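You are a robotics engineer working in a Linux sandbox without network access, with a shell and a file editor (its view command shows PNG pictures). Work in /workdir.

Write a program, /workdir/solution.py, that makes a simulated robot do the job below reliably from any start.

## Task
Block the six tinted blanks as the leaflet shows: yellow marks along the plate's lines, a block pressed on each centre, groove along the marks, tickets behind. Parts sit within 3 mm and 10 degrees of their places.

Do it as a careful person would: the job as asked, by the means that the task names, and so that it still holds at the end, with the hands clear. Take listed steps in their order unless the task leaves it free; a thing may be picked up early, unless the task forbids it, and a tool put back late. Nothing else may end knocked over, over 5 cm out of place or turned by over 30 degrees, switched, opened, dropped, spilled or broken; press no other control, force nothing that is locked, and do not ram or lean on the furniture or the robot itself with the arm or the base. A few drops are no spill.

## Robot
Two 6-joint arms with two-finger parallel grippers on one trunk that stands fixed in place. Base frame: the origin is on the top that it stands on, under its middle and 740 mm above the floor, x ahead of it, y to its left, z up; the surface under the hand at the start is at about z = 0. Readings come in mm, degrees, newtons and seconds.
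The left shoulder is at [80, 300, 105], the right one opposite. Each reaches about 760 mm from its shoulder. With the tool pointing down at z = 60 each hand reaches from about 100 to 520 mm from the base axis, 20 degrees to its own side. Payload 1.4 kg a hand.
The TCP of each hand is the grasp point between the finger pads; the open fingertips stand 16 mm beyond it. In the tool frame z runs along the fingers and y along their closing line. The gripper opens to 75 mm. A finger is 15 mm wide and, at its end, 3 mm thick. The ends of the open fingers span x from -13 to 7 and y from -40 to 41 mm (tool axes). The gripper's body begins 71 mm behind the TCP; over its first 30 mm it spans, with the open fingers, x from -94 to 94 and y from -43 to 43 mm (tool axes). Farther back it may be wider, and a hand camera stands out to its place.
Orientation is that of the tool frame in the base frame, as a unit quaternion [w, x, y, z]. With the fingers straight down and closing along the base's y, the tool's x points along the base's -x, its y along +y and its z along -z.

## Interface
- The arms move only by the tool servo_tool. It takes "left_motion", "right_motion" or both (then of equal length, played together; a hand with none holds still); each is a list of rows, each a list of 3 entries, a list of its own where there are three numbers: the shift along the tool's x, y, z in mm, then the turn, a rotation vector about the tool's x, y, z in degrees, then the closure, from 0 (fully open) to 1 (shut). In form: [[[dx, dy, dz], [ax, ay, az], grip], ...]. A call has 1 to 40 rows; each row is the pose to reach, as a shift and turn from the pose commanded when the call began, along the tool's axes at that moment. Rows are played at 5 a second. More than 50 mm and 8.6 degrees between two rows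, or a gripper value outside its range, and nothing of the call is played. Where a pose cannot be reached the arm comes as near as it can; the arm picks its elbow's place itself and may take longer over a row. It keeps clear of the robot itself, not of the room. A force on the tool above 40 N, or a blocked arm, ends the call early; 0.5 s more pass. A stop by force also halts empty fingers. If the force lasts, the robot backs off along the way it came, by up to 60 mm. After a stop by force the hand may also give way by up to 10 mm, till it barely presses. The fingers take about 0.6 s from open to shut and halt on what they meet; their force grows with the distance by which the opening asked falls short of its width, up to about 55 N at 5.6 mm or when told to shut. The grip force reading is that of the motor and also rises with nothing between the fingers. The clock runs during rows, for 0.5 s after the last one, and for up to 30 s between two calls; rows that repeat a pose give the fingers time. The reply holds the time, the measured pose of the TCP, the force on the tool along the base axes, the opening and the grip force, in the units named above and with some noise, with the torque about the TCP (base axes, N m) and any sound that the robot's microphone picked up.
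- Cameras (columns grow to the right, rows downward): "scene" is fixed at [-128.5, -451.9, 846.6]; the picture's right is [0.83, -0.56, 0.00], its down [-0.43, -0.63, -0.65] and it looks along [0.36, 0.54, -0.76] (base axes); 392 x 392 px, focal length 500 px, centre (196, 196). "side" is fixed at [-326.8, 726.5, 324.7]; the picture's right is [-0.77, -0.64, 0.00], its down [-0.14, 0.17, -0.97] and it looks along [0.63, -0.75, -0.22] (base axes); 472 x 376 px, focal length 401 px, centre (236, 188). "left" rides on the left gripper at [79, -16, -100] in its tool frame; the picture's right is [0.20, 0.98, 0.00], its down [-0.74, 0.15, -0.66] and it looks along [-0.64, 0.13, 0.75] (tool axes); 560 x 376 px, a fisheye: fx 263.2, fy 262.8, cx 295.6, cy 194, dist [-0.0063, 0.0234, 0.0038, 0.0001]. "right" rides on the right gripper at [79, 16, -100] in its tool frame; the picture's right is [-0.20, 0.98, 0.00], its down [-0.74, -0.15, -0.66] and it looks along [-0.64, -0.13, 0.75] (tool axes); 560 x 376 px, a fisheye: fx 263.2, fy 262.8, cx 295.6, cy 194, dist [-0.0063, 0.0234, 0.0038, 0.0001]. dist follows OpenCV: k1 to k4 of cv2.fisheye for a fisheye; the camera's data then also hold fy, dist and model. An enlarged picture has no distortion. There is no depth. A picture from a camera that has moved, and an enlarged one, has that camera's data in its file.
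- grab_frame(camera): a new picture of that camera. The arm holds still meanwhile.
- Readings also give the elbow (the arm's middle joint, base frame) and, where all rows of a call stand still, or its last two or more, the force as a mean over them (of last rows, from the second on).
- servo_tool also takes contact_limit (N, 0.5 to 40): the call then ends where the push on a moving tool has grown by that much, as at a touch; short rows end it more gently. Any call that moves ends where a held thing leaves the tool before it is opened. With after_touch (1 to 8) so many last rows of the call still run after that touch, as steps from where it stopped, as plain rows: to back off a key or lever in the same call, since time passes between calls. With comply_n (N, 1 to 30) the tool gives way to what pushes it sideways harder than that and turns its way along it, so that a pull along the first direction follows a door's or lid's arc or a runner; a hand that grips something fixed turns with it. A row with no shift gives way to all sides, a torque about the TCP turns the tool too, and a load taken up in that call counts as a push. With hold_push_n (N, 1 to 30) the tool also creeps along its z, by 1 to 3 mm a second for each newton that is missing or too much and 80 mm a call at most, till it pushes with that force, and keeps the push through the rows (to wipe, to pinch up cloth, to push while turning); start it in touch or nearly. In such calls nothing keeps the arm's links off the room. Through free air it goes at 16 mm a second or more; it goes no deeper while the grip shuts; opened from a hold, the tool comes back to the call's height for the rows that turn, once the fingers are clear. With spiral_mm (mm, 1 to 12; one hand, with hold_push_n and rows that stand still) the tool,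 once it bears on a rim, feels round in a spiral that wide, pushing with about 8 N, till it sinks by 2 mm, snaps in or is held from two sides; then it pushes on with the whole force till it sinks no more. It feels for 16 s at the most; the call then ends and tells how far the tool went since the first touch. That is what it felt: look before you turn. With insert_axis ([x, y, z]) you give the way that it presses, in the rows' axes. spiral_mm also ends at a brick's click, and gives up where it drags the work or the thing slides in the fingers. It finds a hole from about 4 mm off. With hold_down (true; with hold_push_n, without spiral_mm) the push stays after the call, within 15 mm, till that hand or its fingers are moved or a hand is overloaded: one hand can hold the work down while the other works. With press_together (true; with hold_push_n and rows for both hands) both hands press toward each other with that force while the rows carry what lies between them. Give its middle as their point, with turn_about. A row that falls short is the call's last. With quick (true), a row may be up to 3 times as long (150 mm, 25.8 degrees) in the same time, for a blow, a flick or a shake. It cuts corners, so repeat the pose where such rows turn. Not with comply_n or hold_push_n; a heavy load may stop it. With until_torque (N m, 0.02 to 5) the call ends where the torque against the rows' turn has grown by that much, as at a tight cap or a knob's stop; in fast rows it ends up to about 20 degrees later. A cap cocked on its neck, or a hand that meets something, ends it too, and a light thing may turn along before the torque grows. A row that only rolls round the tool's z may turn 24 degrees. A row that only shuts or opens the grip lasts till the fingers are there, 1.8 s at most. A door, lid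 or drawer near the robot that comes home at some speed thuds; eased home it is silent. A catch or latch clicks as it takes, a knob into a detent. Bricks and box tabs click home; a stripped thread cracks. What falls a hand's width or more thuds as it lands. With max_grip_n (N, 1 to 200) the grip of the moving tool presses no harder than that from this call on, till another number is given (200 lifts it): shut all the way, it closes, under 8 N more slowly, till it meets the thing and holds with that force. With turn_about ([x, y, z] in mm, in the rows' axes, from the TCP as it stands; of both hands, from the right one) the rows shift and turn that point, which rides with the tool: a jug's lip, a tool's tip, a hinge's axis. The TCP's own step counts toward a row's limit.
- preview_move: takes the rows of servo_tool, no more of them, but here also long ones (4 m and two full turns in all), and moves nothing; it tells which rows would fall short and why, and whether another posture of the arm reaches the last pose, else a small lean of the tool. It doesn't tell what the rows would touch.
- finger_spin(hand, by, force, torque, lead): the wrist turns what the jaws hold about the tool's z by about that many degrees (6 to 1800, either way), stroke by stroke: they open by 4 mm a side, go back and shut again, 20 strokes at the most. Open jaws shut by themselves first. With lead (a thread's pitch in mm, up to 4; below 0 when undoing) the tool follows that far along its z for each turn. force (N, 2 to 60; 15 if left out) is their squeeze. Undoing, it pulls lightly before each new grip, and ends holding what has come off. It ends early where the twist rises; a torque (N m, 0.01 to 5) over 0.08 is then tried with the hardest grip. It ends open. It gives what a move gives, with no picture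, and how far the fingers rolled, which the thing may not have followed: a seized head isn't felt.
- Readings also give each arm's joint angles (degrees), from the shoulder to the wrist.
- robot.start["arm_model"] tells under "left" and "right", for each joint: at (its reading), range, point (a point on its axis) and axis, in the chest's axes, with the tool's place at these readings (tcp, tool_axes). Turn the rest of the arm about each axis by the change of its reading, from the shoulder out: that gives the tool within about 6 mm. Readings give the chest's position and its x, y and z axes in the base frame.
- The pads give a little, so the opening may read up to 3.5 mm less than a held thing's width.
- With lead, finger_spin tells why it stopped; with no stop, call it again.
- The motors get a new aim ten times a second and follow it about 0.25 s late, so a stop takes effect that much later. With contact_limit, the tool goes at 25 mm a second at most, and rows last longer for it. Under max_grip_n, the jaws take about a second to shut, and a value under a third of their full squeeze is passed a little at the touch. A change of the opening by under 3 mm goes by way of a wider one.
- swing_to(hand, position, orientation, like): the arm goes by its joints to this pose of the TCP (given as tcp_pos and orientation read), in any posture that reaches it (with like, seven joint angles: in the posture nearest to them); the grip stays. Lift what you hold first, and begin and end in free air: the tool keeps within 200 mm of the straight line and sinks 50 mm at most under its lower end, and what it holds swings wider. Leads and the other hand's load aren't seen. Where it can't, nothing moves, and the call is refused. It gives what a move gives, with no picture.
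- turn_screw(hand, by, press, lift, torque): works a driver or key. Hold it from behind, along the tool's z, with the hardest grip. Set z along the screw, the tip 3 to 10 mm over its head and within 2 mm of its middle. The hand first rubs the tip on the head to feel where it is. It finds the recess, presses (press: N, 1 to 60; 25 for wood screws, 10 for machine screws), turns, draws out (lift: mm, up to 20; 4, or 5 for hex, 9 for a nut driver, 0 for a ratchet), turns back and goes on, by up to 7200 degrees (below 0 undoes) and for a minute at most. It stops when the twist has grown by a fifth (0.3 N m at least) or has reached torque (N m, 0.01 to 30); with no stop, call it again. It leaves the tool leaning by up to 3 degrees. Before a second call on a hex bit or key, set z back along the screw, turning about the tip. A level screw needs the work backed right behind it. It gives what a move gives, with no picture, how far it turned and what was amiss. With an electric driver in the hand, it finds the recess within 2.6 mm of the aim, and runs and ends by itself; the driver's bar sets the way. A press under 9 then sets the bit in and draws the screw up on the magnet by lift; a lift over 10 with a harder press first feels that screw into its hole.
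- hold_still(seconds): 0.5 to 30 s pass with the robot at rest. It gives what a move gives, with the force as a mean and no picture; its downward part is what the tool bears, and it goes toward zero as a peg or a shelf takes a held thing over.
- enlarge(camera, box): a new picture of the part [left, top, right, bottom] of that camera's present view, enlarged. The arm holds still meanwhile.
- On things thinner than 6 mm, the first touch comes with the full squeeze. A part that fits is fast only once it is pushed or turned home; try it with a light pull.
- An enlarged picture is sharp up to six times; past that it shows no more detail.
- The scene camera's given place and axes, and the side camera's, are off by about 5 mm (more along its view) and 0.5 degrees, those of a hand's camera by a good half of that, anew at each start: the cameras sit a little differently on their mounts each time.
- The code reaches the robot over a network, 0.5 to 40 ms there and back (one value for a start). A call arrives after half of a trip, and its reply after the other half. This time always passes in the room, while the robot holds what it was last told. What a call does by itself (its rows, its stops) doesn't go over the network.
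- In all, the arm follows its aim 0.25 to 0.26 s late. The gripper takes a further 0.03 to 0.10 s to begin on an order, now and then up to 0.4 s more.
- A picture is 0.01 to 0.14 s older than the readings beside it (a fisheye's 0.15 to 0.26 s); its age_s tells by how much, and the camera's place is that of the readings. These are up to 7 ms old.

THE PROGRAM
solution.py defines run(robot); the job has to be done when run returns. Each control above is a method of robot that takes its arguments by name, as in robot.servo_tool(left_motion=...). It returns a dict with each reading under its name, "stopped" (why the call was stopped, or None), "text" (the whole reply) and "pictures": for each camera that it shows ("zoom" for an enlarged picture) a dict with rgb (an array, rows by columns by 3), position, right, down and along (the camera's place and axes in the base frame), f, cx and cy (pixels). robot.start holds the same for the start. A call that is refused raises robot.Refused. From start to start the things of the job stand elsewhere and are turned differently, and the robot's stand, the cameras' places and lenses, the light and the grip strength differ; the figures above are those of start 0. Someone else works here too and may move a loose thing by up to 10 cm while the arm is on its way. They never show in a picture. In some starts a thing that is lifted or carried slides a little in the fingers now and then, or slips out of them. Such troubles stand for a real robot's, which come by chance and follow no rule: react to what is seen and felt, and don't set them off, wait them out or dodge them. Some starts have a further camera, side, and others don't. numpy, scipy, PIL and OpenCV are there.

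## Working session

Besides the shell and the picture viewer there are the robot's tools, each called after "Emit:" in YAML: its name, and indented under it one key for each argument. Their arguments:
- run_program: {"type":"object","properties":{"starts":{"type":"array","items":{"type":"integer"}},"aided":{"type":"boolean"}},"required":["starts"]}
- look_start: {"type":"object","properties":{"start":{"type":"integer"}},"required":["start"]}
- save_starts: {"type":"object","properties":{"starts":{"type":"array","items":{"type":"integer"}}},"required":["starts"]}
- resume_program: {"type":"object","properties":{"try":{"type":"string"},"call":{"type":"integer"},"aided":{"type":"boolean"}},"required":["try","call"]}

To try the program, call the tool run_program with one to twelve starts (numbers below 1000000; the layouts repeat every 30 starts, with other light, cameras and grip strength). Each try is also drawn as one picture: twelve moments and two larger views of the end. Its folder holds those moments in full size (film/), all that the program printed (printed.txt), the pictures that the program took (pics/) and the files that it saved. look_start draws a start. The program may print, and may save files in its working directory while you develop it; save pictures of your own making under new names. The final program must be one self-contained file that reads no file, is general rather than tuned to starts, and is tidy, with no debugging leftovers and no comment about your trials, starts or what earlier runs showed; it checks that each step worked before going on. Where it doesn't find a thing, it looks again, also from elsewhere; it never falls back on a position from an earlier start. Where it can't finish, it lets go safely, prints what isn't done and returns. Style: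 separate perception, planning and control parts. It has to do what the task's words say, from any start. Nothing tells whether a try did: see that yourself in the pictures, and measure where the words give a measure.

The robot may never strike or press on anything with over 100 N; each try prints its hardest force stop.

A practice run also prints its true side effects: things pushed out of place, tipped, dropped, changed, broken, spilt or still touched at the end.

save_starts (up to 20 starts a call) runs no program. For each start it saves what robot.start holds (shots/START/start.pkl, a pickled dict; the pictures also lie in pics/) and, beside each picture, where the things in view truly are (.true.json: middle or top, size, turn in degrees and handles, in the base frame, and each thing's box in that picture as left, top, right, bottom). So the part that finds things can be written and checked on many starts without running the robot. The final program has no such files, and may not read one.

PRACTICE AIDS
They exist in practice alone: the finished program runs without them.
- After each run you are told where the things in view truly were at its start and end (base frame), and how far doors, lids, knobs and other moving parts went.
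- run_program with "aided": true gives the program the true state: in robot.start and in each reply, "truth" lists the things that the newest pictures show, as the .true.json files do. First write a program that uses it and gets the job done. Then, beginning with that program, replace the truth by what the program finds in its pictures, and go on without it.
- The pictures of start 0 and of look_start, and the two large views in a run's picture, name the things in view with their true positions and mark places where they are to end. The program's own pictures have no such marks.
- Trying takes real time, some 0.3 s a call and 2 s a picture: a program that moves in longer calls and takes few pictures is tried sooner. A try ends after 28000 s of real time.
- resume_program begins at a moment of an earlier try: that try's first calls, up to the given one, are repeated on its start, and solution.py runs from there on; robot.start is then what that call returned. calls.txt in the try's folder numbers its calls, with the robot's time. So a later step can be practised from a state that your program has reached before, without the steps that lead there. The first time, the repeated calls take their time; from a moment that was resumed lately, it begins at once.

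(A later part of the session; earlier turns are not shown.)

View /workdir/v/b1.png

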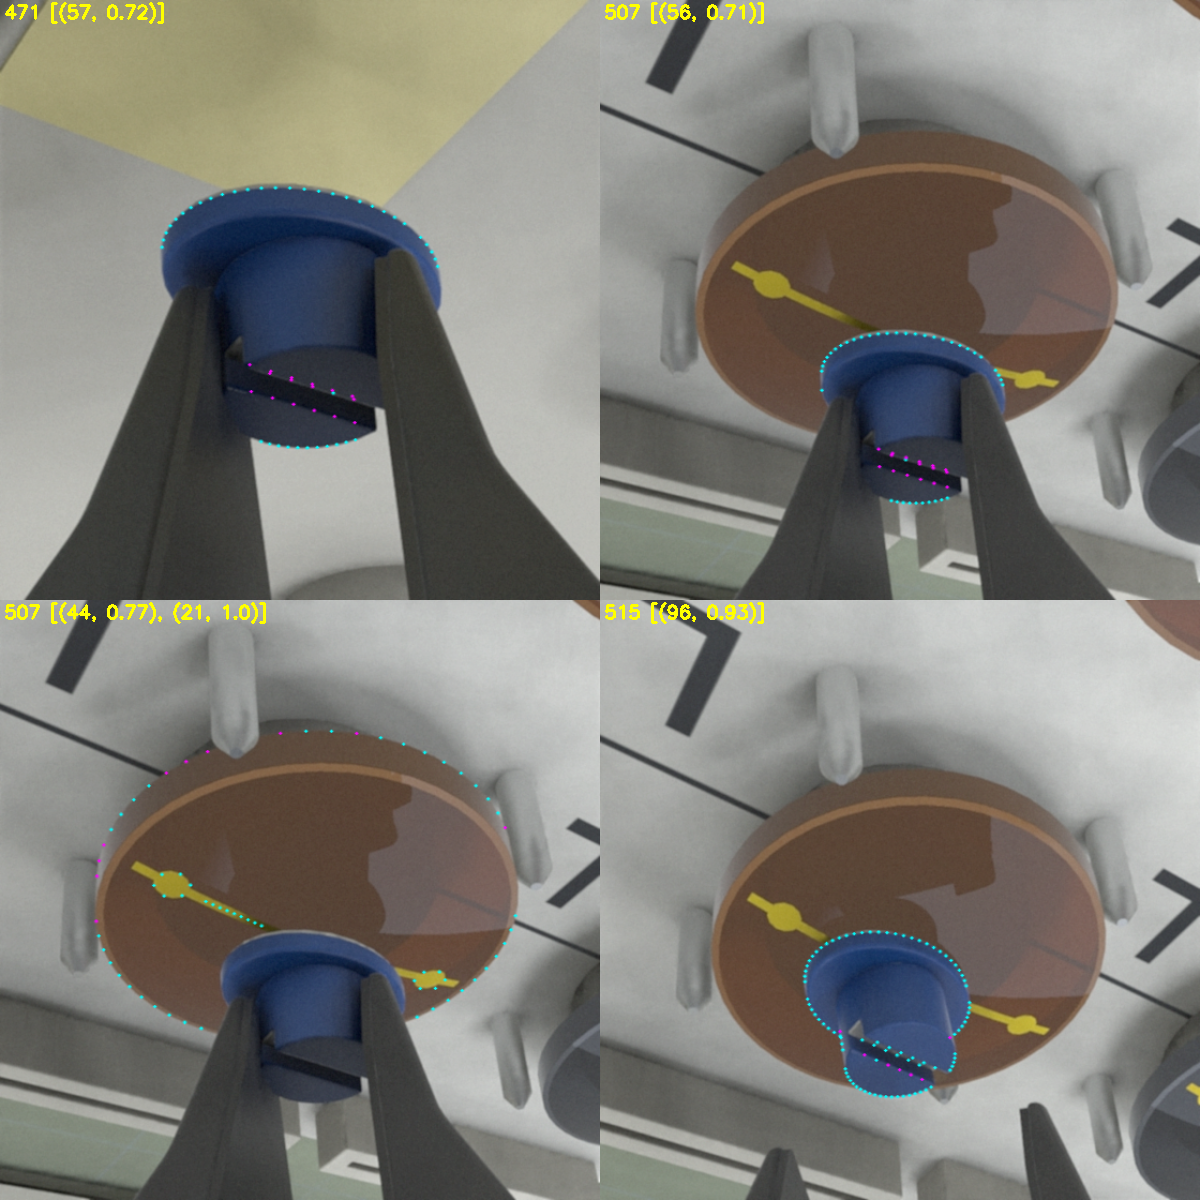

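Emit:
run_program:
  starts: [400,401,402,403,404,405,406,407,408,409,410,411]

```text
start 400: the program ran to its end; ended at 713 s after 818 calls; force stops 0; side effects: none; picture: runs/043_start400/film.png
truly, at the start (base frame, mm): tinted blank middle [160.0, 515.0, 24.0], turned -50.0 degrees; edging block middle [139.0, 591.0, 16.0], turned -85.0 degrees; tinted blank middle [393.0, 140.0, 24.0], turned -145.0 degrees; edging block middle [185.0, 80.0, 16.0], turned 13.0 degrees; job ticket middle [342.0, 595.0, 33.0], turned -85.0 degrees; tinted blank middle [223.0, 154.0, 24.0], turned -15.0 degrees; edging block middle [184.0, 594.0, 16.0], turned -85.0 degrees; tinted blank middle [245.0, 522.0, 24.0], turned -110.0 degrees; edging block middle [247.0, 75.0, 16.0], turned -95.0 degrees; job ticket middle [376.0, 598.0, 33.0], turned -85.0 degrees; tinted blank middle [330.0, 529.0, 24.0], turned -25.0 degrees; edging block middle [229.0, 598.0, 16.0], turned -85.0 degrees; tinted blank middle [308.0, 147.0, 24.0], turned -75.0 degrees; edging block middle [291.0, 71.0, 16.0], turned -95.0 degrees; job ticket middle [272.0, 590.0, 33.0], turned -85.0 degrees; right frame hinge middle [316.0, -304.0, 42.0], turned to 0.0 degrees (shut 0.0, open 80.0)
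truly, at the end (base frame, mm): tinted blank middle [263.0, 413.0, 26.0], turned -90.0 degrees; edging block middle [262.0, 415.0, 36.0], turned -90.0 degrees; tinted blank middle [343.0, 414.0, 26.0], turned -90.0 degrees; edging block middle [343.0, 413.0, 36.0], turned 91.0 degrees; job ticket middle [339.0, 595.0, 33.0], turned -85.0 degrees; tinted blank middle [342.0, 335.0, 26.0], turned 90.0 degrees; edging block middle [261.0, 258.0, 36.0], turned 89.0 degrees; tinted blank middle [263.0, 334.0, 26.0], turned -90.0 degrees; edging block middle [342.0, 335.0, 36.0], turned -90.0 degrees; job ticket middle [374.0, 598.0, 33.0], turned -85.0 degrees; tinted blank middle [262.0, 256.0, 26.0], turned -91.0 degrees; edging block middle [263.0, 333.0, 36.0], turned -89.0 degrees; tinted blank middle [343.0, 255.0, 26.0], turned -90.0 degrees; edging block middle [342.0, 255.0, 36.0], turned -90.0 degrees; job ticket middle [269.0, 589.0, 33.0], turned -85.0 degrees; right frame hinge middle [316.0, -304.0, 42.0], turned to 0.0 degrees (shut 0.0, open 80.0)
truly, parts that move: right frame hinge turns from 0 (shut) to 80 (open) degrees: 0 at the start, 0 to 0 on the way, 0 at the end
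Not done: the grey ticket
Not done: the brown ticket
Not done: the green ticket

start 401: the program ran to its end; ended at 675 s after 779 calls; force stops 0; side effects: none; picture: runs/043_start401/film.png
truly, at the start (base frame, mm): tinted blank middle [229.0, 363.0, 24.0], turned -48.0 degrees; edging block middle [205.0, 438.0, 16.0], turned -83.0 degrees; tinted blank middle [392.0, -1.0, 24.0], turned -143.0 degrees; edging block middle [190.0, -73.0, 16.0], turned -60.0 degrees; job ticket middle [407.0, 449.0, 33.0], turned -83.0 degrees; tinted blank middle [222.0, 8.0, 24.0], turned -13.0 degrees; edging block middle [249.0, 443.0, 16.0], turned -83.0 degrees; tinted blank middle [313.0, 373.0, 24.0], turned -108.0 degrees; edging block middle [248.0, -70.0, 16.0], turned -93.0 degrees; job ticket middle [442.0, 453.0, 33.0], turned -83.0 degrees; tinted blank middle [397.0, 383.0, 24.0], turned -23.0 degrees; edging block middle [294.0, 448.0, 16.0], turned -83.0 degrees; tinted blank middle [307.0, 3.0, 24.0], turned -73.0 degrees; edging block middle [308.0, -69.0, 16.0], turned 26.0 degrees; job ticket middle [337.0, 441.0, 33.0], turned -83.0 degrees; left frame hinge middle [366.0, -316.0, 42.0], turned to 0.0 degrees (shut 0.0, open 80.0)
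truly, at the end (base frame, mm): tinted blank middle [312.0, 266.0, 26.0], turned -90.0 degrees; edging block middle [312.0, 267.0, 36.0], turned -89.0 degrees; tinted blank middle [392.0, 265.0, 26.0], turned -89.0 degrees; edging block middle [393.0, 265.0, 36.0], turned -90.0 degrees; job ticket middle [404.0, 449.0, 33.0], turned -83.0 degrees; tinted blank middle [392.0, 186.0, 26.0], turned 90.0 degrees; edging block middle [313.0, 187.0, 36.0], turned -88.0 degrees; tinted blank middle [313.0, 185.0, 26.0], turned -88.0 degrees; edging block middle [393.0, 185.0, 36.0], turned -91.0 degrees; job ticket middle [439.0, 453.0, 33.0], turned -83.0 degrees; tinted blank middle [312.0, 106.0, 26.0], turned -91.0 degrees; edging block middle [312.0, 107.0, 36.0], turned 90.0 degrees; tinted blank middle [394.0, 106.0, 26.0], turned -89.0 degrees; edging block middle [394.0, 106.0, 36.0], turned 90.0 degrees; job ticket middle [334.0, 441.0, 33.0], turned -83.0 degrees; frame front middle [351.0, -385.0, 28.0], turned -90.0 degrees
truly, parts that move: left frame hinge turns from 0 (shut) to 80 (open) degrees: 0 at the start, 0 to 0 on the way, 0 at the end; teal right temple turns from 0 (shut) to 89 (open) degrees: 0 at the start, 0 to 0 on the way, 0 at the end
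Trying again for the block on the front brown blank: the left hand cannot reach the pose that it needs
Not done: the grey ticket
Not done: the brown ticket
Not done: the green ticket

start 402: the program ran to its end; ended at 815 s after 879 calls; force stops 0; side effects: none; picture: runs/043_start402/film.png
truly, at the start (base frame, mm): tinted blank middle [282.0, 213.0, 24.0], turned -50.0 degrees; edging block middle [260.0, 289.0, 16.0], turned -85.0 degrees; tinted blank middle [377.0, -148.0, 24.0], turned -145.0 degrees; edging block middle [187.0, -210.0, 16.0], turned -95.0 degrees; job ticket middle [462.0, 295.0, 33.0], turned -85.0 degrees; tinted blank middle [208.0, -134.0, 24.0], turned -15.0 degrees; edging block middle [305.0, 293.0, 16.0], turned -85.0 degrees; tinted blank middle [366.0, 221.0, 24.0], turned -110.0 degrees; edging block middle [229.0, -232.0, 16.0], turned -144.0 degrees; job ticket middle [497.0, 298.0, 33.0], turned -85.0 degrees; tinted blank middle [451.0, 229.0, 24.0], turned -25.0 degrees; edging block middle [350.0, 297.0, 16.0], turned -85.0 degrees; tinted blank middle [293.0, -141.0, 24.0], turned -75.0 degrees; edging block middle [276.0, -217.0, 16.0], turned -95.0 degrees; job ticket middle [393.0, 289.0, 33.0], turned -85.0 degrees; blank board middle [373.0, 256.0, 11.0], turned -85.0 degrees
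truly, at the end (base frame, mm): tinted blank middle [392.0, 116.0, 26.0], turned -90.0 degrees; edging block middle [313.0, 116.0, 36.0], turned -90.0 degrees; tinted blank middle [314.0, 115.0, 26.0], turned -90.0 degrees; edging block middle [394.0, 114.0, 36.0], turned -91.0 degrees; job ticket middle [462.0, 295.0, 33.0], turned -85.0 degrees; tinted blank middle [392.0, 36.0, 26.0], turned -90.0 degrees; edging block middle [312.0, -45.0, 36.0], turned 90.0 degrees; tinted blank middle [313.0, 36.0, 26.0], turned -89.0 degrees; edging block middle [393.0, -44.0, 36.0], turned -76.0 degrees; job ticket middle [497.0, 298.0, 33.0], turned -85.0 degrees; tinted blank middle [312.0, -45.0, 26.0], turned 90.0 degrees; edging block middle [312.0, 37.0, 36.0], turned -88.0 degrees; tinted blank middle [392.0, -45.0, 26.0], turned -76.0 degrees; edging block middle [392.0, 36.0, 36.0], turned 90.0 degrees; job ticket middle [393.0, 288.0, 33.0], turned -85.0 degrees; left safety lens middle [288.0, -354.0, 23.0], turned -90.0 degrees
truly, parts that move: teal right temple turns from 0 (shut) to 89 (open) degrees: 0 at the start, 0 to 0 on the way, 0 at the end; left frame hinge turns from 0 (shut) to 80 (open) degrees: 0 at the start, 0 to 0 on the way, 0 at the end
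Trying again for the block on the back green blank: the right hand cannot reach the pose that it needs
Not done: the back green blank
Not done: the block on the back green blank
Not done: the grey ticket
Not done: the brown ticket
Not done: the green ticket

start 403: the program ran to its end; ended at 756 s after 833 calls; force stops 0; side effects: none; picture: runs/043_start403/film.png
truly, at the start (base frame, mm): tinted blank middle [239.0, 379.0, 24.0], turned -56.0 degrees; edging block middle [210.0, 449.0, 16.0], turned -47.0 degrees; tinted blank middle [268.0, -18.0, 24.0], turned -140.0 degrees; edging block middle [83.0, -95.0, 16.0], turned -90.0 degrees; job ticket middle [427.0, 441.0, 33.0], turned -91.0 degrees; tinted blank middle [98.0, -18.0, 24.0], turned -10.0 degrees; edging block middle [270.0, 455.0, 16.0], turned -91.0 degrees; tinted blank middle [324.0, 378.0, 24.0], turned -116.0 degrees; edging block middle [128.0, -95.0, 16.0], turned -90.0 degrees; job ticket middle [462.0, 441.0, 33.0], turned -91.0 degrees; tinted blank middle [409.0, 376.0, 24.0], turned -31.0 degrees; edging block middle [315.0, 455.0, 16.0], turned -91.0 degrees; tinted blank middle [183.0, -18.0, 24.0], turned -70.0 degrees; edging block middle [173.0, -95.0, 16.0], turned -90.0 degrees; job ticket middle [357.0, 442.0, 33.0], turned -91.0 degrees; teal right temple middle [200.0, 629.0, 7.0], turned to 0.0 degrees (shut 0.0, open 89.0)
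truly, at the end (base frame, mm): tinted blank middle [262.0, 265.0, 26.0], turned -89.0 degrees; edging block middle [261.0, 265.0, 36.0], turned -89.0 degrees; tinted blank middle [342.0, 265.0, 26.0], turned -90.0 degrees; edging block middle [342.0, 264.0, 36.0], turned -89.0 degrees; job ticket middle [425.0, 441.0, 33.0], turned -90.0 degrees; tinted blank middle [342.0, 185.0, 26.0], turned 87.0 degrees; edging block middle [262.0, 185.0, 36.0], turned 90.0 degrees; tinted blank middle [261.0, 185.0, 26.0], turned 90.0 degrees; edging block middle [342.0, 185.0, 36.0], turned 86.0 degrees; job ticket middle [459.0, 441.0, 33.0], turned -91.0 degrees; tinted blank middle [262.0, 105.0, 26.0], turned -91.0 degrees; edging block middle [261.0, 107.0, 36.0], turned -90.0 degrees; tinted blank middle [342.0, 105.0, 26.0], turned -90.0 degrees; edging block middle [343.0, 105.0, 36.0], turned -91.0 degrees; job ticket middle [356.0, 442.0, 33.0], turned -90.0 degrees; frame front middle [301.0, -385.0, 28.0], turned -90.0 degrees
truly, parts that move: teal right temple turns from 0 (shut) to 89 (open) degrees: 0 at the start, 0 to 0 on the way, 0 at the end; right frame hinge turns from 0 (shut) to 80 (open) degrees: 0 at the start, 0 to 0 on the way, 0 at the end
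Not done: the grey ticket
Not done: the brown ticket
Not done: the green ticket

start 404: the program ran to its end; ended at 829 s after 920 calls; force stops 0; side effects: none; picture: runs/043_start404/film.png
truly, at the start (base frame, mm): tinted blank middle [117.0, 559.0, 24.0], turned -52.0 degrees; edging block middle [98.0, 635.0, 16.0], turned -87.0 degrees; tinted blank middle [345.0, 199.0, 24.0], turned -130.0 degrees; edging block middle [175.0, 92.0, 16.0], turned -80.0 degrees; job ticket middle [301.0, 632.0, 33.0], turned -87.0 degrees; tinted blank middle [177.0, 170.0, 24.0], turned 0.0 degrees; edging block middle [134.0, 643.0, 16.0], turned 105.0 degrees; tinted blank middle [202.0, 563.0, 24.0], turned -112.0 degrees; edging block middle [220.0, 99.0, 16.0], turned -80.0 degrees; job ticket middle [336.0, 634.0, 33.0], turned -87.0 degrees; tinted blank middle [286.0, 567.0, 24.0], turned -27.0 degrees; edging block middle [188.0, 639.0, 16.0], turned -87.0 degrees; tinted blank middle [261.0, 184.0, 24.0], turned -60.0 degrees; edging block middle [264.0, 107.0, 16.0], turned -80.0 degrees; job ticket middle [231.0, 629.0, 33.0], turned -87.0 degrees; leaflet middle [540.0, 346.0, 133.0], turned -90.0 degrees
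truly, at the end (base frame, mm): tinted blank middle [213.0, 464.0, 26.0], turned -89.0 degrees; edging block middle [213.0, 464.0, 36.0], turned -89.0 degrees; tinted blank middle [292.0, 464.0, 26.0], turned -90.0 degrees; edging block middle [292.0, 464.0, 36.0], turned -89.0 degrees; job ticket middle [298.0, 632.0, 33.0], turned -87.0 degrees; tinted blank middle [211.0, 385.0, 26.0], turned 90.0 degrees; edging block middle [213.0, 304.0, 36.0], turned 91.0 degrees; tinted blank middle [292.0, 384.0, 26.0], turned -90.0 degrees; edging block middle [293.0, 384.0, 36.0], turned -91.0 degrees; job ticket middle [333.0, 634.0, 33.0], turned -87.0 degrees; tinted blank middle [292.0, 305.0, 26.0], turned -91.0 degrees; edging block middle [212.0, 385.0, 36.0], turned -90.0 degrees; tinted blank middle [212.0, 305.0, 26.0], turned 90.0 degrees; edging block middle [292.0, 305.0, 36.0], turned -91.0 degrees; job ticket middle [231.0, 629.0, 33.0], turned -87.0 degrees; right frame hinge middle [266.0, -254.0, 42.0], turned to 0.0 degrees (shut 0.0, open 80.0)
truly, parts that move: right frame hinge turns from 0 (shut) to 80 (open) degrees: 0 at the start, 0 to 0 on the way, 0 at the end
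Trying again for the block on the front grey blank: the left arm stopped: stopped in row 4 (left hand): the held thing left the tool; the commanded pose is now the measured one
Not done: the grey ticket
Not done: the brown ticket
Not done: the green ticket

start 405: the program ran to its end; ended at 1270 s after 1482 calls; force stops 0; side effects: none; picture: runs/043_start405/film.png
truly, at the start (base frame, mm): tinted blank middle [231.0, 260.0, 24.0], turned -50.0 degrees; edging block middle [210.0, 336.0, 16.0], turned -85.0 degrees; tinted blank middle [462.0, -116.0, 24.0], turned -142.0 degrees; edging block middle [275.0, -188.0, 16.0], turned -92.0 degrees; job ticket middle [412.0, 341.0, 33.0], turned -85.0 degrees; tinted blank middle [292.0, -112.0, 24.0], turned -12.0 degrees; edging block middle [255.0, 339.0, 16.0], turned -85.0 degrees; tinted blank middle [316.0, 267.0, 24.0], turned -110.0 degrees; edging block middle [320.0, -189.0, 16.0], turned -92.0 degrees; job ticket middle [447.0, 344.0, 33.0], turned -85.0 degrees; tinted blank middle [401.0, 275.0, 24.0], turned -25.0 degrees; edging block middle [299.0, 343.0, 16.0], turned -85.0 degrees; tinted blank middle [377.0, -114.0, 24.0], turned -72.0 degrees; edging block middle [365.0, -191.0, 16.0], turned -92.0 degrees; job ticket middle [342.0, 335.0, 33.0], turned -85.0 degrees; right safety lens middle [358.0, -306.0, 23.0], turned -90.0 degrees
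truly, at the end (base frame, mm): tinted blank middle [393.0, 165.0, 26.0], turned -89.0 degrees; edging block middle [314.0, 6.0, 36.0], turned -91.0 degrees; tinted blank middle [312.0, 165.0, 26.0], turned -90.0 degrees; edging block middle [393.0, 85.0, 36.0], turned -89.0 degrees; job ticket middle [410.0, 341.0, 33.0], turned -85.0 degrees; tinted blank middle [393.0, 85.0, 26.0], turned -89.0 degrees; edging block middle [171.0, 75.0, 9.0], turned 164.0 degrees; tinted blank middle [314.0, 86.0, 26.0], turned -90.0 degrees; edging block middle [393.0, 166.0, 36.0], turned -89.0 degrees; job ticket middle [445.0, 344.0, 33.0], turned -85.0 degrees; tinted blank middle [393.0, 6.0, 26.0], turned 88.0 degrees; edging block middle [314.0, 86.0, 36.0], turned -91.0 degrees; tinted blank middle [314.0, 5.0, 26.0], turned -90.0 degrees; edging block middle [392.0, 6.0, 36.0], turned 88.0 degrees; job ticket middle [340.0, 335.0, 33.0], turned -85.0 degrees; blank board middle [323.0, 303.0, 11.0], turned -85.0 degrees
truly, parts that move: left frame hinge turns from 0 (shut) to 80 (open) degrees: 0 at the start, 0 to 0 on the way, 0 at the end; teal right temple turns from 0 (shut) to 89 (open) degrees: 0 at the start, 0 to 0 on the way, 0 at the end
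Trying again for the block on the front grey blank: the red block is not where it was
Looking again for the block on the front grey blank
Looking again for the block on the front grey blank
Not done: the block on the front grey blank
Not done: the grey ticket
Not done: the brown ticket
Not done: the green ticket

start 406: the program ran to its end; ended at 773 s after 860 calls; force stops 0; side effects: none; picture: runs/043_start406/film.png
truly, at the start (base frame, mm): tinted blank middle [275.0, 361.0, 24.0], turned -53.0 degrees; edging block middle [258.0, 437.0, 16.0], turned -88.0 degrees; tinted blank middle [430.0, -20.0, 24.0], turned -143.0 degrees; edging block middle [248.0, -101.0, 16.0], turned -79.0 degrees; job ticket middle [460.0, 432.0, 33.0], turned -88.0 degrees; tinted blank middle [260.0, -11.0, 24.0], turned -13.0 degrees; edging block middle [303.0, 439.0, 16.0], turned -88.0 degrees; tinted blank middle [360.0, 364.0, 24.0], turned -113.0 degrees; edging block middle [286.0, -90.0, 16.0], turned -93.0 degrees; job ticket middle [495.0, 433.0, 33.0], turned -88.0 degrees; tinted blank middle [445.0, 366.0, 24.0], turned -28.0 degrees; edging block middle [350.0, 451.0, 16.0], turned 24.0 degrees; tinted blank middle [345.0, -16.0, 24.0], turned -73.0 degrees; edging block middle [331.0, -92.0, 16.0], turned -93.0 degrees; job ticket middle [390.0, 430.0, 33.0], turned -88.0 degrees; left frame hinge middle [366.0, -316.0, 42.0], turned to 0.0 degrees (shut 0.0, open 80.0)
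truly, at the end (base frame, mm): tinted blank middle [312.0, 265.0, 26.0], turned -90.0 degrees; edging block middle [311.0, 185.0, 36.0], turned -92.0 degrees; tinted blank middle [392.0, 265.0, 26.0], turned -90.0 degrees; edging block middle [391.0, 265.0, 36.0], turned -91.0 degrees; job ticket middle [459.0, 432.0, 33.0], turned -88.0 degrees; tinted blank middle [393.0, 185.0, 26.0], turned 89.0 degrees; edging block middle [311.0, 264.0, 36.0], turned -90.0 degrees; tinted blank middle [312.0, 185.0, 26.0], turned -93.0 degrees; edging block middle [392.0, 184.0, 36.0], turned -91.0 degrees; job ticket middle [495.0, 433.0, 33.0], turned -88.0 degrees; tinted blank middle [313.0, 106.0, 26.0], turned -90.0 degrees; edging block middle [311.0, 107.0, 36.0], turned -91.0 degrees; tinted blank middle [394.0, 105.0, 26.0], turned -90.0 degrees; edging block middle [395.0, 106.0, 36.0], turned -90.0 degrees; job ticket middle [388.0, 430.0, 33.0], turned -88.0 degrees; frame front middle [351.0, -385.0, 28.0], turned -90.0 degrees
truly, parts that move: left frame hinge turns from 0 (shut) to 80 (open) degrees: 0 at the start, 0 to 0 on the way, 0 at the end; teal right temple turns from 0 (shut) to 89 (open) degrees: 0 at the start, 0 to 0 on the way, 0 at the end
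Not done: the grey ticket
Not done: the brown ticket
Not done: the green ticket

start 407: the program ran to its end; ended at 681 s after 794 calls; force stops 0; side effects: none; picture: runs/043_start407/film.png
truly, at the start (base frame, mm): tinted blank middle [156.0, 569.0, 24.0], turned -55.0 degrees; edging block middle [141.0, 646.0, 16.0], turned -90.0 degrees; tinted blank middle [375.0, 202.0, 24.0], turned -136.0 degrees; edging block middle [196.0, 112.0, 16.0], turned -86.0 degrees; job ticket middle [343.0, 636.0, 33.0], turned -90.0 degrees; tinted blank middle [205.0, 190.0, 24.0], turned -6.0 degrees; edging block middle [186.0, 646.0, 16.0], turned -90.0 degrees; tinted blank middle [241.0, 570.0, 24.0], turned -115.0 degrees; edging block middle [240.0, 115.0, 16.0], turned -86.0 degrees; job ticket middle [378.0, 636.0, 33.0], turned -90.0 degrees; tinted blank middle [326.0, 570.0, 24.0], turned -30.0 degrees; edging block middle [231.0, 647.0, 16.0], turned -90.0 degrees; tinted blank middle [290.0, 196.0, 24.0], turned -66.0 degrees; edging block middle [285.0, 119.0, 16.0], turned -86.0 degrees; job ticket middle [273.0, 635.0, 33.0], turned -90.0 degrees; right frame hinge middle [366.0, -254.0, 42.0], turned to 0.0 degrees (shut 0.0, open 80.0)
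truly, at the end (base frame, mm): tinted blank middle [313.0, 463.0, 26.0], turned -90.0 degrees; edging block middle [313.0, 464.0, 36.0], turned -89.0 degrees; tinted blank middle [393.0, 464.0, 26.0], turned -89.0 degrees; edging block middle [393.0, 464.0, 36.0], turned -89.0 degrees; job ticket middle [339.0, 636.0, 33.0], turned -89.0 degrees; tinted blank middle [392.0, 385.0, 26.0], turned 89.0 degrees; edging block middle [312.0, 305.0, 36.0], turned -90.0 degrees; tinted blank middle [312.0, 385.0, 26.0], turned -89.0 degrees; edging block middle [393.0, 384.0, 36.0], turned -91.0 degrees; job ticket middle [376.0, 636.0, 33.0], turned -89.0 degrees; tinted blank middle [312.0, 305.0, 26.0], turned -90.0 degrees; edging block middle [312.0, 386.0, 36.0], turned -89.0 degrees; tinted blank middle [392.0, 305.0, 26.0], turned -90.0 degrees; edging block middle [392.0, 305.0, 36.0], turned -90.0 degrees; job ticket middle [271.0, 635.0, 33.0], turned -89.0 degrees; left side shield middle [270.0, -364.0, 29.0], turned -90.0 degrees
truly, parts that move: right frame hinge turns from 0 (shut) to 80 (open) degrees: 0 at the start, 0 to 0 on the way, 0 at the end
Not done: the grey ticket
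Not done: the brown ticket
Not done: the green ticket

start 408: the program ran to its end; ended at 733 s after 826 calls; force stops 0; side effects: none; picture: runs/043_start408/film.png
truly, at the start (base frame, mm): tinted blank middle [226.0, 283.0, 24.0], turned -59.0 degrees; edging block middle [216.0, 360.0, 16.0], turned -94.0 degrees; tinted blank middle [406.0, -94.0, 24.0], turned -142.0 degrees; edging block middle [218.0, -164.0, 16.0], turned -92.0 degrees; job ticket middle [417.0, 335.0, 33.0], turned -94.0 degrees; tinted blank middle [236.0, -88.0, 24.0], turned -12.0 degrees; edging block middle [261.0, 357.0, 16.0], turned -94.0 degrees; tinted blank middle [311.0, 277.0, 24.0], turned -119.0 degrees; edging block middle [263.0, -166.0, 16.0], turned -92.0 degrees; job ticket middle [452.0, 333.0, 33.0], turned -94.0 degrees; tinted blank middle [395.0, 271.0, 24.0], turned -34.0 degrees; edging block middle [306.0, 354.0, 16.0], turned -94.0 degrees; tinted blank middle [321.0, -91.0, 24.0], turned -72.0 degrees; edging block middle [305.0, -154.0, 16.0], turned 4.0 degrees; job ticket middle [347.0, 340.0, 33.0], turned -94.0 degrees; nose piece middle [401.0, -305.0, 14.0], turned -90.0 degrees
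truly, at the end (base frame, mm): tinted blank middle [263.0, 165.0, 26.0], turned -91.0 degrees; edging block middle [264.0, 165.0, 36.0], turned -91.0 degrees; tinted blank middle [342.0, 164.0, 26.0], turned -91.0 degrees; edging block middle [343.0, 164.0, 36.0], turned 88.0 degrees; job ticket middle [414.0, 336.0, 33.0], turned -94.0 degrees; tinted blank middle [342.0, 85.0, 26.0], turned 90.0 degrees; edging block middle [264.0, 87.0, 36.0], turned -90.0 degrees; tinted blank middle [264.0, 86.0, 26.0], turned -90.0 degrees; edging block middle [342.0, 84.0, 36.0], turned 90.0 degrees; job ticket middle [449.0, 333.0, 33.0], turned -94.0 degrees; tinted blank middle [262.0, 6.0, 26.0], turned -91.0 degrees; edging block middle [262.0, 7.0, 36.0], turned -90.0 degrees; tinted blank middle [342.0, 6.0, 26.0], turned 90.0 degrees; edging block middle [343.0, 6.0, 36.0], turned -91.0 degrees; job ticket middle [344.0, 340.0, 33.0], turned -94.0 degrees; blank board middle [322.0, 311.0, 11.0], turned -94.0 degrees
truly, parts that move: left frame hinge turns from 0 (shut) to 80 (open) degrees: 0 at the start, 0 to 0 on the way, 0 at the end; teal right temple turns from 0 (shut) to 89 (open) degrees: 0 at the start, 0 to 0 on the way, 0 at the end
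Not done: the grey ticket
Not done: the brown ticket
Not done: the green ticket

start 409: the program ran to its end; ended at 920 s after 1067 calls; force stops 0; side effects: none; picture: runs/043_start409/film.png
truly, at the start (base frame, mm): tinted blank middle [242.0, 289.0, 24.0], turned -59.0 degrees; edging block middle [232.0, 366.0, 16.0], turned -94.0 degrees; tinted blank middle [459.0, -130.0, 24.0], turned -139.0 degrees; edging block middle [275.0, -209.0, 16.0], turned -89.0 degrees; job ticket middle [433.0, 340.0, 33.0], turned -94.0 degrees; tinted blank middle [289.0, -132.0, 24.0], turned -9.0 degrees; edging block middle [277.0, 363.0, 16.0], turned -94.0 degrees; tinted blank middle [326.0, 282.0, 24.0], turned -119.0 degrees; edging block middle [320.0, -209.0, 16.0], turned -89.0 degrees; job ticket middle [468.0, 337.0, 33.0], turned -94.0 degrees; tinted blank middle [411.0, 276.0, 24.0], turned -34.0 degrees; edging block middle [309.0, 356.0, 16.0], turned 81.0 degrees; tinted blank middle [374.0, -131.0, 24.0], turned -69.0 degrees; edging block middle [365.0, -208.0, 16.0], turned -89.0 degrees; job ticket middle [363.0, 345.0, 33.0], turned -94.0 degrees; right safety lens middle [358.0, -306.0, 23.0], turned -90.0 degrees
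truly, at the end (base frame, mm): tinted blank middle [392.0, 165.0, 26.0], turned -89.0 degrees; edging block middle [312.0, 165.0, 36.0], turned -90.0 degrees; tinted blank middle [313.0, 165.0, 26.0], turned -90.0 degrees; edging block middle [391.0, 89.0, 37.0], turned -90.0 degrees; job ticket middle [432.0, 340.0, 33.0], turned -94.0 degrees; tinted blank middle [392.0, 85.0, 26.0], turned 90.0 degrees; edging block middle [313.0, 84.0, 36.0], turned -106.0 degrees; tinted blank middle [313.0, 84.0, 26.0], turned -106.0 degrees; edging block middle [393.0, 166.0, 36.0], turned -90.0 degrees; job ticket middle [466.0, 338.0, 33.0], turned -94.0 degrees; tinted blank middle [313.0, 4.0, 26.0], turned -90.0 degrees; edging block middle [313.0, 4.0, 36.0], turned 90.0 degrees; tinted blank middle [393.0, 6.0, 26.0], turned 90.0 degrees; edging block middle [393.0, 5.0, 36.0], turned 90.0 degrees; job ticket middle [363.0, 345.0, 33.0], turned -94.0 degrees; blank board middle [339.0, 316.0, 11.0], turned -94.0 degrees
truly, parts that move: left frame hinge turns from 0 (shut) to 80 (open) degrees: 0 at the start, 0 to 0 on the way, 0 at the end; teal right temple turns from 0 (shut) to 89 (open) degrees: 0 at the start, 0 to 0 on the way, 0 at the end
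Trying again for the block on the front brown blank: the left hand cannot reach the pose that it needs
Trying again for the block on the back brown blank: the brown blank is not where it was
Not done: the front brown blank
Not done: the block on the front brown blank
Not done: the block on the back brown blank
Not done: the grey ticket
Not done: the brown ticket
Not done: the green ticket

start 410: the program ran to its end; ended at 834 s after 922 calls; force stops 0; side effects: none; picture: runs/043_start410/film.png
truly, at the start (base frame, mm): tinted blank middle [243.0, 275.0, 24.0], turned -59.0 degrees; edging block middle [234.0, 352.0, 16.0], turned -94.0 degrees; tinted blank middle [367.0, -132.0, 24.0], turned -149.0 degrees; edging block middle [173.0, -180.0, 16.0], turned -99.0 degrees; job ticket middle [435.0, 326.0, 33.0], turned -94.0 degrees; tinted blank middle [199.0, -106.0, 24.0], turned -19.0 degrees; edging block middle [279.0, 349.0, 16.0], turned -94.0 degrees; tinted blank middle [328.0, 268.0, 24.0], turned -119.0 degrees; edging block middle [220.0, -176.0, 16.0], turned -139.0 degrees; job ticket middle [469.0, 323.0, 33.0], turned -94.0 degrees; tinted blank middle [413.0, 262.0, 24.0], turned -34.0 degrees; edging block middle [324.0, 346.0, 16.0], turned -94.0 degrees; tinted blank middle [283.0, -119.0, 24.0], turned -79.0 degrees; edging block middle [261.0, -194.0, 16.0], turned -99.0 degrees; job ticket middle [365.0, 331.0, 33.0], turned -94.0 degrees; nose piece middle [401.0, -305.0, 14.0], turned -90.0 degrees
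truly, at the end (base frame, mm): tinted blank middle [263.0, 164.0, 26.0], turned -90.0 degrees; edging block middle [265.0, 164.0, 36.0], turned -95.0 degrees; tinted blank middle [342.0, 165.0, 26.0], turned -90.0 degrees; edging block middle [341.0, 164.0, 36.0], turned -90.0 degrees; job ticket middle [435.0, 326.0, 33.0], turned -94.0 degrees; tinted blank middle [343.0, 86.0, 26.0], turned 91.0 degrees; edging block middle [262.0, 87.0, 36.0], turned -87.0 degrees; tinted blank middle [263.0, 86.0, 26.0], turned -87.0 degrees; edging block middle [342.0, 89.0, 37.0], turned -82.0 degrees; job ticket middle [467.0, 323.0, 33.0], turned -94.0 degrees; tinted blank middle [263.0, 6.0, 26.0], turned -89.0 degrees; edging block middle [262.0, 8.0, 36.0], turned -88.0 degrees; tinted blank middle [343.0, 6.0, 26.0], turned 91.0 degrees; edging block middle [342.0, 6.0, 36.0], turned 91.0 degrees; job ticket middle [364.0, 331.0, 33.0], turned -94.0 degrees; blank board middle [340.0, 302.0, 11.0], turned -94.0 degrees
truly, parts that move: left frame hinge turns from 0 (shut) to 80 (open) degrees: 0 at the start, 0 to 0 on the way, 0 at the end; teal right temple turns from 0 (shut) to 89 (open) degrees: 0 at the start, 0 to 0 on the way, 0 at the end
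Not done: the block on the back brown blank
Not done: the grey ticket
Not done: the brown ticket
Not done: the green ticket

start 411: the program ran to its end; ended at 823 s after 933 calls; force stops 0; side effects: none; picture: runs/043_start411/film.png
truly, at the start (base frame, mm): tinted blank middle [219.0, 339.0, 24.0], turned -56.0 degrees; edging block middle [206.0, 416.0, 16.0], turned -91.0 degrees; tinted blank middle [381.0, -48.0, 24.0], turned -127.0 degrees; edging block middle [217.0, -164.0, 16.0], turned -77.0 degrees; job ticket middle [407.0, 400.0, 33.0], turned -91.0 degrees; tinted blank middle [215.0, -86.0, 24.0], turned 3.0 degrees; edging block middle [251.0, 415.0, 16.0], turned -91.0 degrees; tinted blank middle [304.0, 337.0, 24.0], turned -116.0 degrees; edging block middle [261.0, -154.0, 16.0], turned -77.0 degrees; job ticket middle [442.0, 399.0, 33.0], turned -91.0 degrees; tinted blank middle [389.0, 335.0, 24.0], turned -31.0 degrees; edging block middle [296.0, 414.0, 16.0], turned -91.0 degrees; tinted blank middle [298.0, -67.0, 24.0], turned -57.0 degrees; edging block middle [305.0, -144.0, 16.0], turned -77.0 degrees; job ticket middle [337.0, 401.0, 33.0], turned -91.0 degrees; teal right temple middle [200.0, 579.0, 7.0], turned to 0.0 degrees (shut 0.0, open 89.0)
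truly, at the end (base frame, mm): tinted blank middle [262.0, 214.0, 26.0], turned -89.0 degrees; edging block middle [262.0, 214.0, 36.0], turned -90.0 degrees; tinted blank middle [342.0, 214.0, 26.0], turned -91.0 degrees; edging block middle [344.0, 54.0, 36.0], turned -100.0 degrees; job ticket middle [405.0, 400.0, 33.0], turned -91.0 degrees; tinted blank middle [342.0, 135.0, 26.0], turned 90.0 degrees; edging block middle [262.0, 134.0, 36.0], turned 89.0 degrees; tinted blank middle [262.0, 135.0, 26.0], turned 89.0 degrees; edging block middle [342.0, 214.0, 36.0], turned -90.0 degrees; job ticket middle [441.0, 399.0, 33.0], turned -91.0 degrees; tinted blank middle [261.0, 55.0, 26.0], turned -91.0 degrees; edging block middle [261.0, 55.0, 36.0], turned -91.0 degrees; tinted blank middle [343.0, 55.0, 26.0], turned -89.0 degrees; edging block middle [342.0, 135.0, 36.0], turned 90.0 degrees; job ticket middle [335.0, 402.0, 33.0], turned -91.0 degrees; frame front middle [301.0, -435.0, 28.0], turned -90.0 degrees
truly, parts that move: teal right temple turns from 0 (shut) to 89 (open) degrees: 0 at the start, 0 to 0 on the way, 0 at the end
Not done: the block on the back green blank
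Not done: the grey ticket
Not done: the brown ticket
Not done: the green ticket
```

```bash
cd /workdir && for d in runs/043_*; do echo "== ${d#runs/043_} $(grep -c 'BOND.*fast' $d/log.txt) fast, $(grep -c 'BOND.*LOOSE' $d/log.txt) loose"; grep "^!!" $d/log.txt | grep -v "BOND.*fast\|RESEATED" | cut -c1-110; done
```

```text
== start400 4 fast, 5 loose
!! TESTS ['grey blank [-40.2 78.8 22.0 90.0]', 'brown blank [-40.9 0.1 22.0 90.1]', 'green blank [-40.9 -80.3 
!! BOND #473 LOOSE grey blank 0.92
!! SKEW
!! BOND #588 LOOSE brown blank 0.91
!! BOND #625 LOOSE brown blank 0.90
!! BOND #738 LOOSE brown blank 0.96
!! BOND #771 LOOSE green blank 0.94
== start401 6 fast, 1 loose
!! TESTS ['grey blank [-40.8 79.9 22.0 90.2]', 'brown blank [-40.1 0.2 22.0 90.3]', 'green blank [-40.8 -80.0 
!! SKEW
!! setback #529 the left hand cannot reach the pose that it needs
!! BOND #618 LOOSE brown blank 0.98
== start402 3 fast, 5 loose
!! TESTS ['grey blank [39.2 81.0 22.0 89.9]', 'brown blank [-40.4 1.0 22.0 89.8]', 'green blank [-40.4 -80.0 2
!! BOND #538 LOOSE grey blank 0.97
!! BOND #577 LOOSE brown blank 0.95
!! BOND #648 LOOSE grey blank 0.98
!! BOND #684 LOOSE brown blank 0.98
!! SKEW
!! setback #777 the right hand cannot reach the pose that it needs
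!! BOND #827 LOOSE green blank 0.93
== start403 3 fast, 5 loose
!! TESTS ['grey blank [-40.3 78.8 22.0 90.0]', 'brown blank [-41.0 0.3 22.0 -89.9]', 'green blank [-40.2 -80.7
!! SKEW
!! BOND #569 LOOSE brown blank 0.96
!! BOND #643 LOOSE green blank 0.98
!! BOND #678 LOOSE grey blank 0.97
!! BOND #729 LOOSE brown blank 0.96
!! BOND #774 LOOSE green blank 0.99
== start404 5 fast, 5 loose
!! TESTS ['grey blank [-40.0 78.5 22.0 89.8]', 'brown blank [39.6 0.3 22.0 89.5]', 'green blank [39.1 -80.3 22
!! BOND #503 LOOSE grey blank 0.96
!! setback #505 the left arm stopped: stopped in row 4 (left hand): the held thing left the tool; the commande
!! SKEW
!! BOND #605 LOOSE green blank 0.98
!! BOND #648 LOOSE green blank 0.98
!! BOND #686 LOOSE green blank 0.99
!! BOND #873 LOOSE green blank 0.95
== start405 6 fast, 5 loose
!! TESTS ['grey blank [39.5 79.1 22.0 90.4]', 'brown blank [-41.2 0.2 22.0 89.8]', 'green blank [38.6 -80.3 22
!! SKEW
!! setback #591 the red block is not where it was
!! BOND #765 LOOSE brown blank 0.95
!! BOND #806 LOOSE brown blank 0.97
!! BOND #852 LOOSE brown blank 0.98
!! BOND #913 LOOSE brown blank 0.98
!! BOND #956 LOOSE brown blank 0.96
!! REVIEW #1022 ['the block on the front grey blank']
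!! REVIEW #1120 ['the block on the front grey blank']
== start406 4 fast, 3 loose
!! TESTS ['grey blank [-41.2 80.3 22.0 89.8]', 'brown blank [-40.8 1.4 22.0 89.1]', 'green blank [-40.6 -79.8 
!! BOND #548 LOOSE brown blank 0.95
!! BOND #581 LOOSE grey blank 0.98
!! BOND #670 LOOSE grey blank 0.98
!! SKEW
== start407 5 fast, 2 loose
!! TESTS ['grey blank [-40.4 80.8 22.0 89.9]', 'brown blank [-41.6 -0.7 22.0 89.7]', 'green blank [-41.3 -80.1
!! SKEW
!! BOND #704 LOOSE brown blank 0.96
!! BOND #746 LOOSE green blank 0.96
== start408 6 fast, 3 loose
!! TESTS ['grey blank [-41.8 80.3 22.0 89.0]', 'brown blank [-40.3 0.3 22.0 89.8]', 'green blank [-41.1 -79.6 
!! SKEW
!! BOND #571 LOOSE brown blank 0.95
!! BOND #607 LOOSE brown blank 0.95
!! BOND #673 LOOSE green blank 0.98
== start409 7 fast, 6 loose
!! TESTS ['grey blank [39.5 79.1 22.0 90.1]', 'brown blank [-40.9 -0.0 22.0 89.7]', 'green blank [-40.3 -79.0 
!! BOND #540 LOOSE grey blank 0.98
!! BOND #573 LOOSE brown blank 0.95
!! BOND #614 LOOSE brown blank 0.99
!! setback #661 the left hand cannot reach the pose that it needs
!! SKEW
!! BOND #783 LOOSE brown blank 0.96
!! BOND #824 LOOSE brown blank 0.96
!! setback #875 the brown blank is not where it was
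!! BOND #1022 LOOSE green blank 0.99
== start410 6 fast, 4 loose
!! TESTS ['grey blank [-40.7 79.6 22.0 88.9]', 'brown blank [-40.8 0.9 22.0 89.7]', 'green blank [-40.9 -79.8 
!! SKEW
!! BOND #587 LOOSE brown blank 0.96
!! BOND #672 LOOSE green blank 0.98
!! BOND #745 LOOSE brown blank 0.96
!! BOND #864 LOOSE green blank 0.97
== start411 7 fast, 2 loose
!! TESTS ['grey blank [-40.8 81.1 22.0 90.1]', 'brown blank [-40.4 0.7 22.0 -90.8]', 'green blank [-40.1 -79.4
!! SKEW
!! BOND #722 LOOSE green blank 0.98
!! BOND #840 LOOSE grey blank 0.98
```

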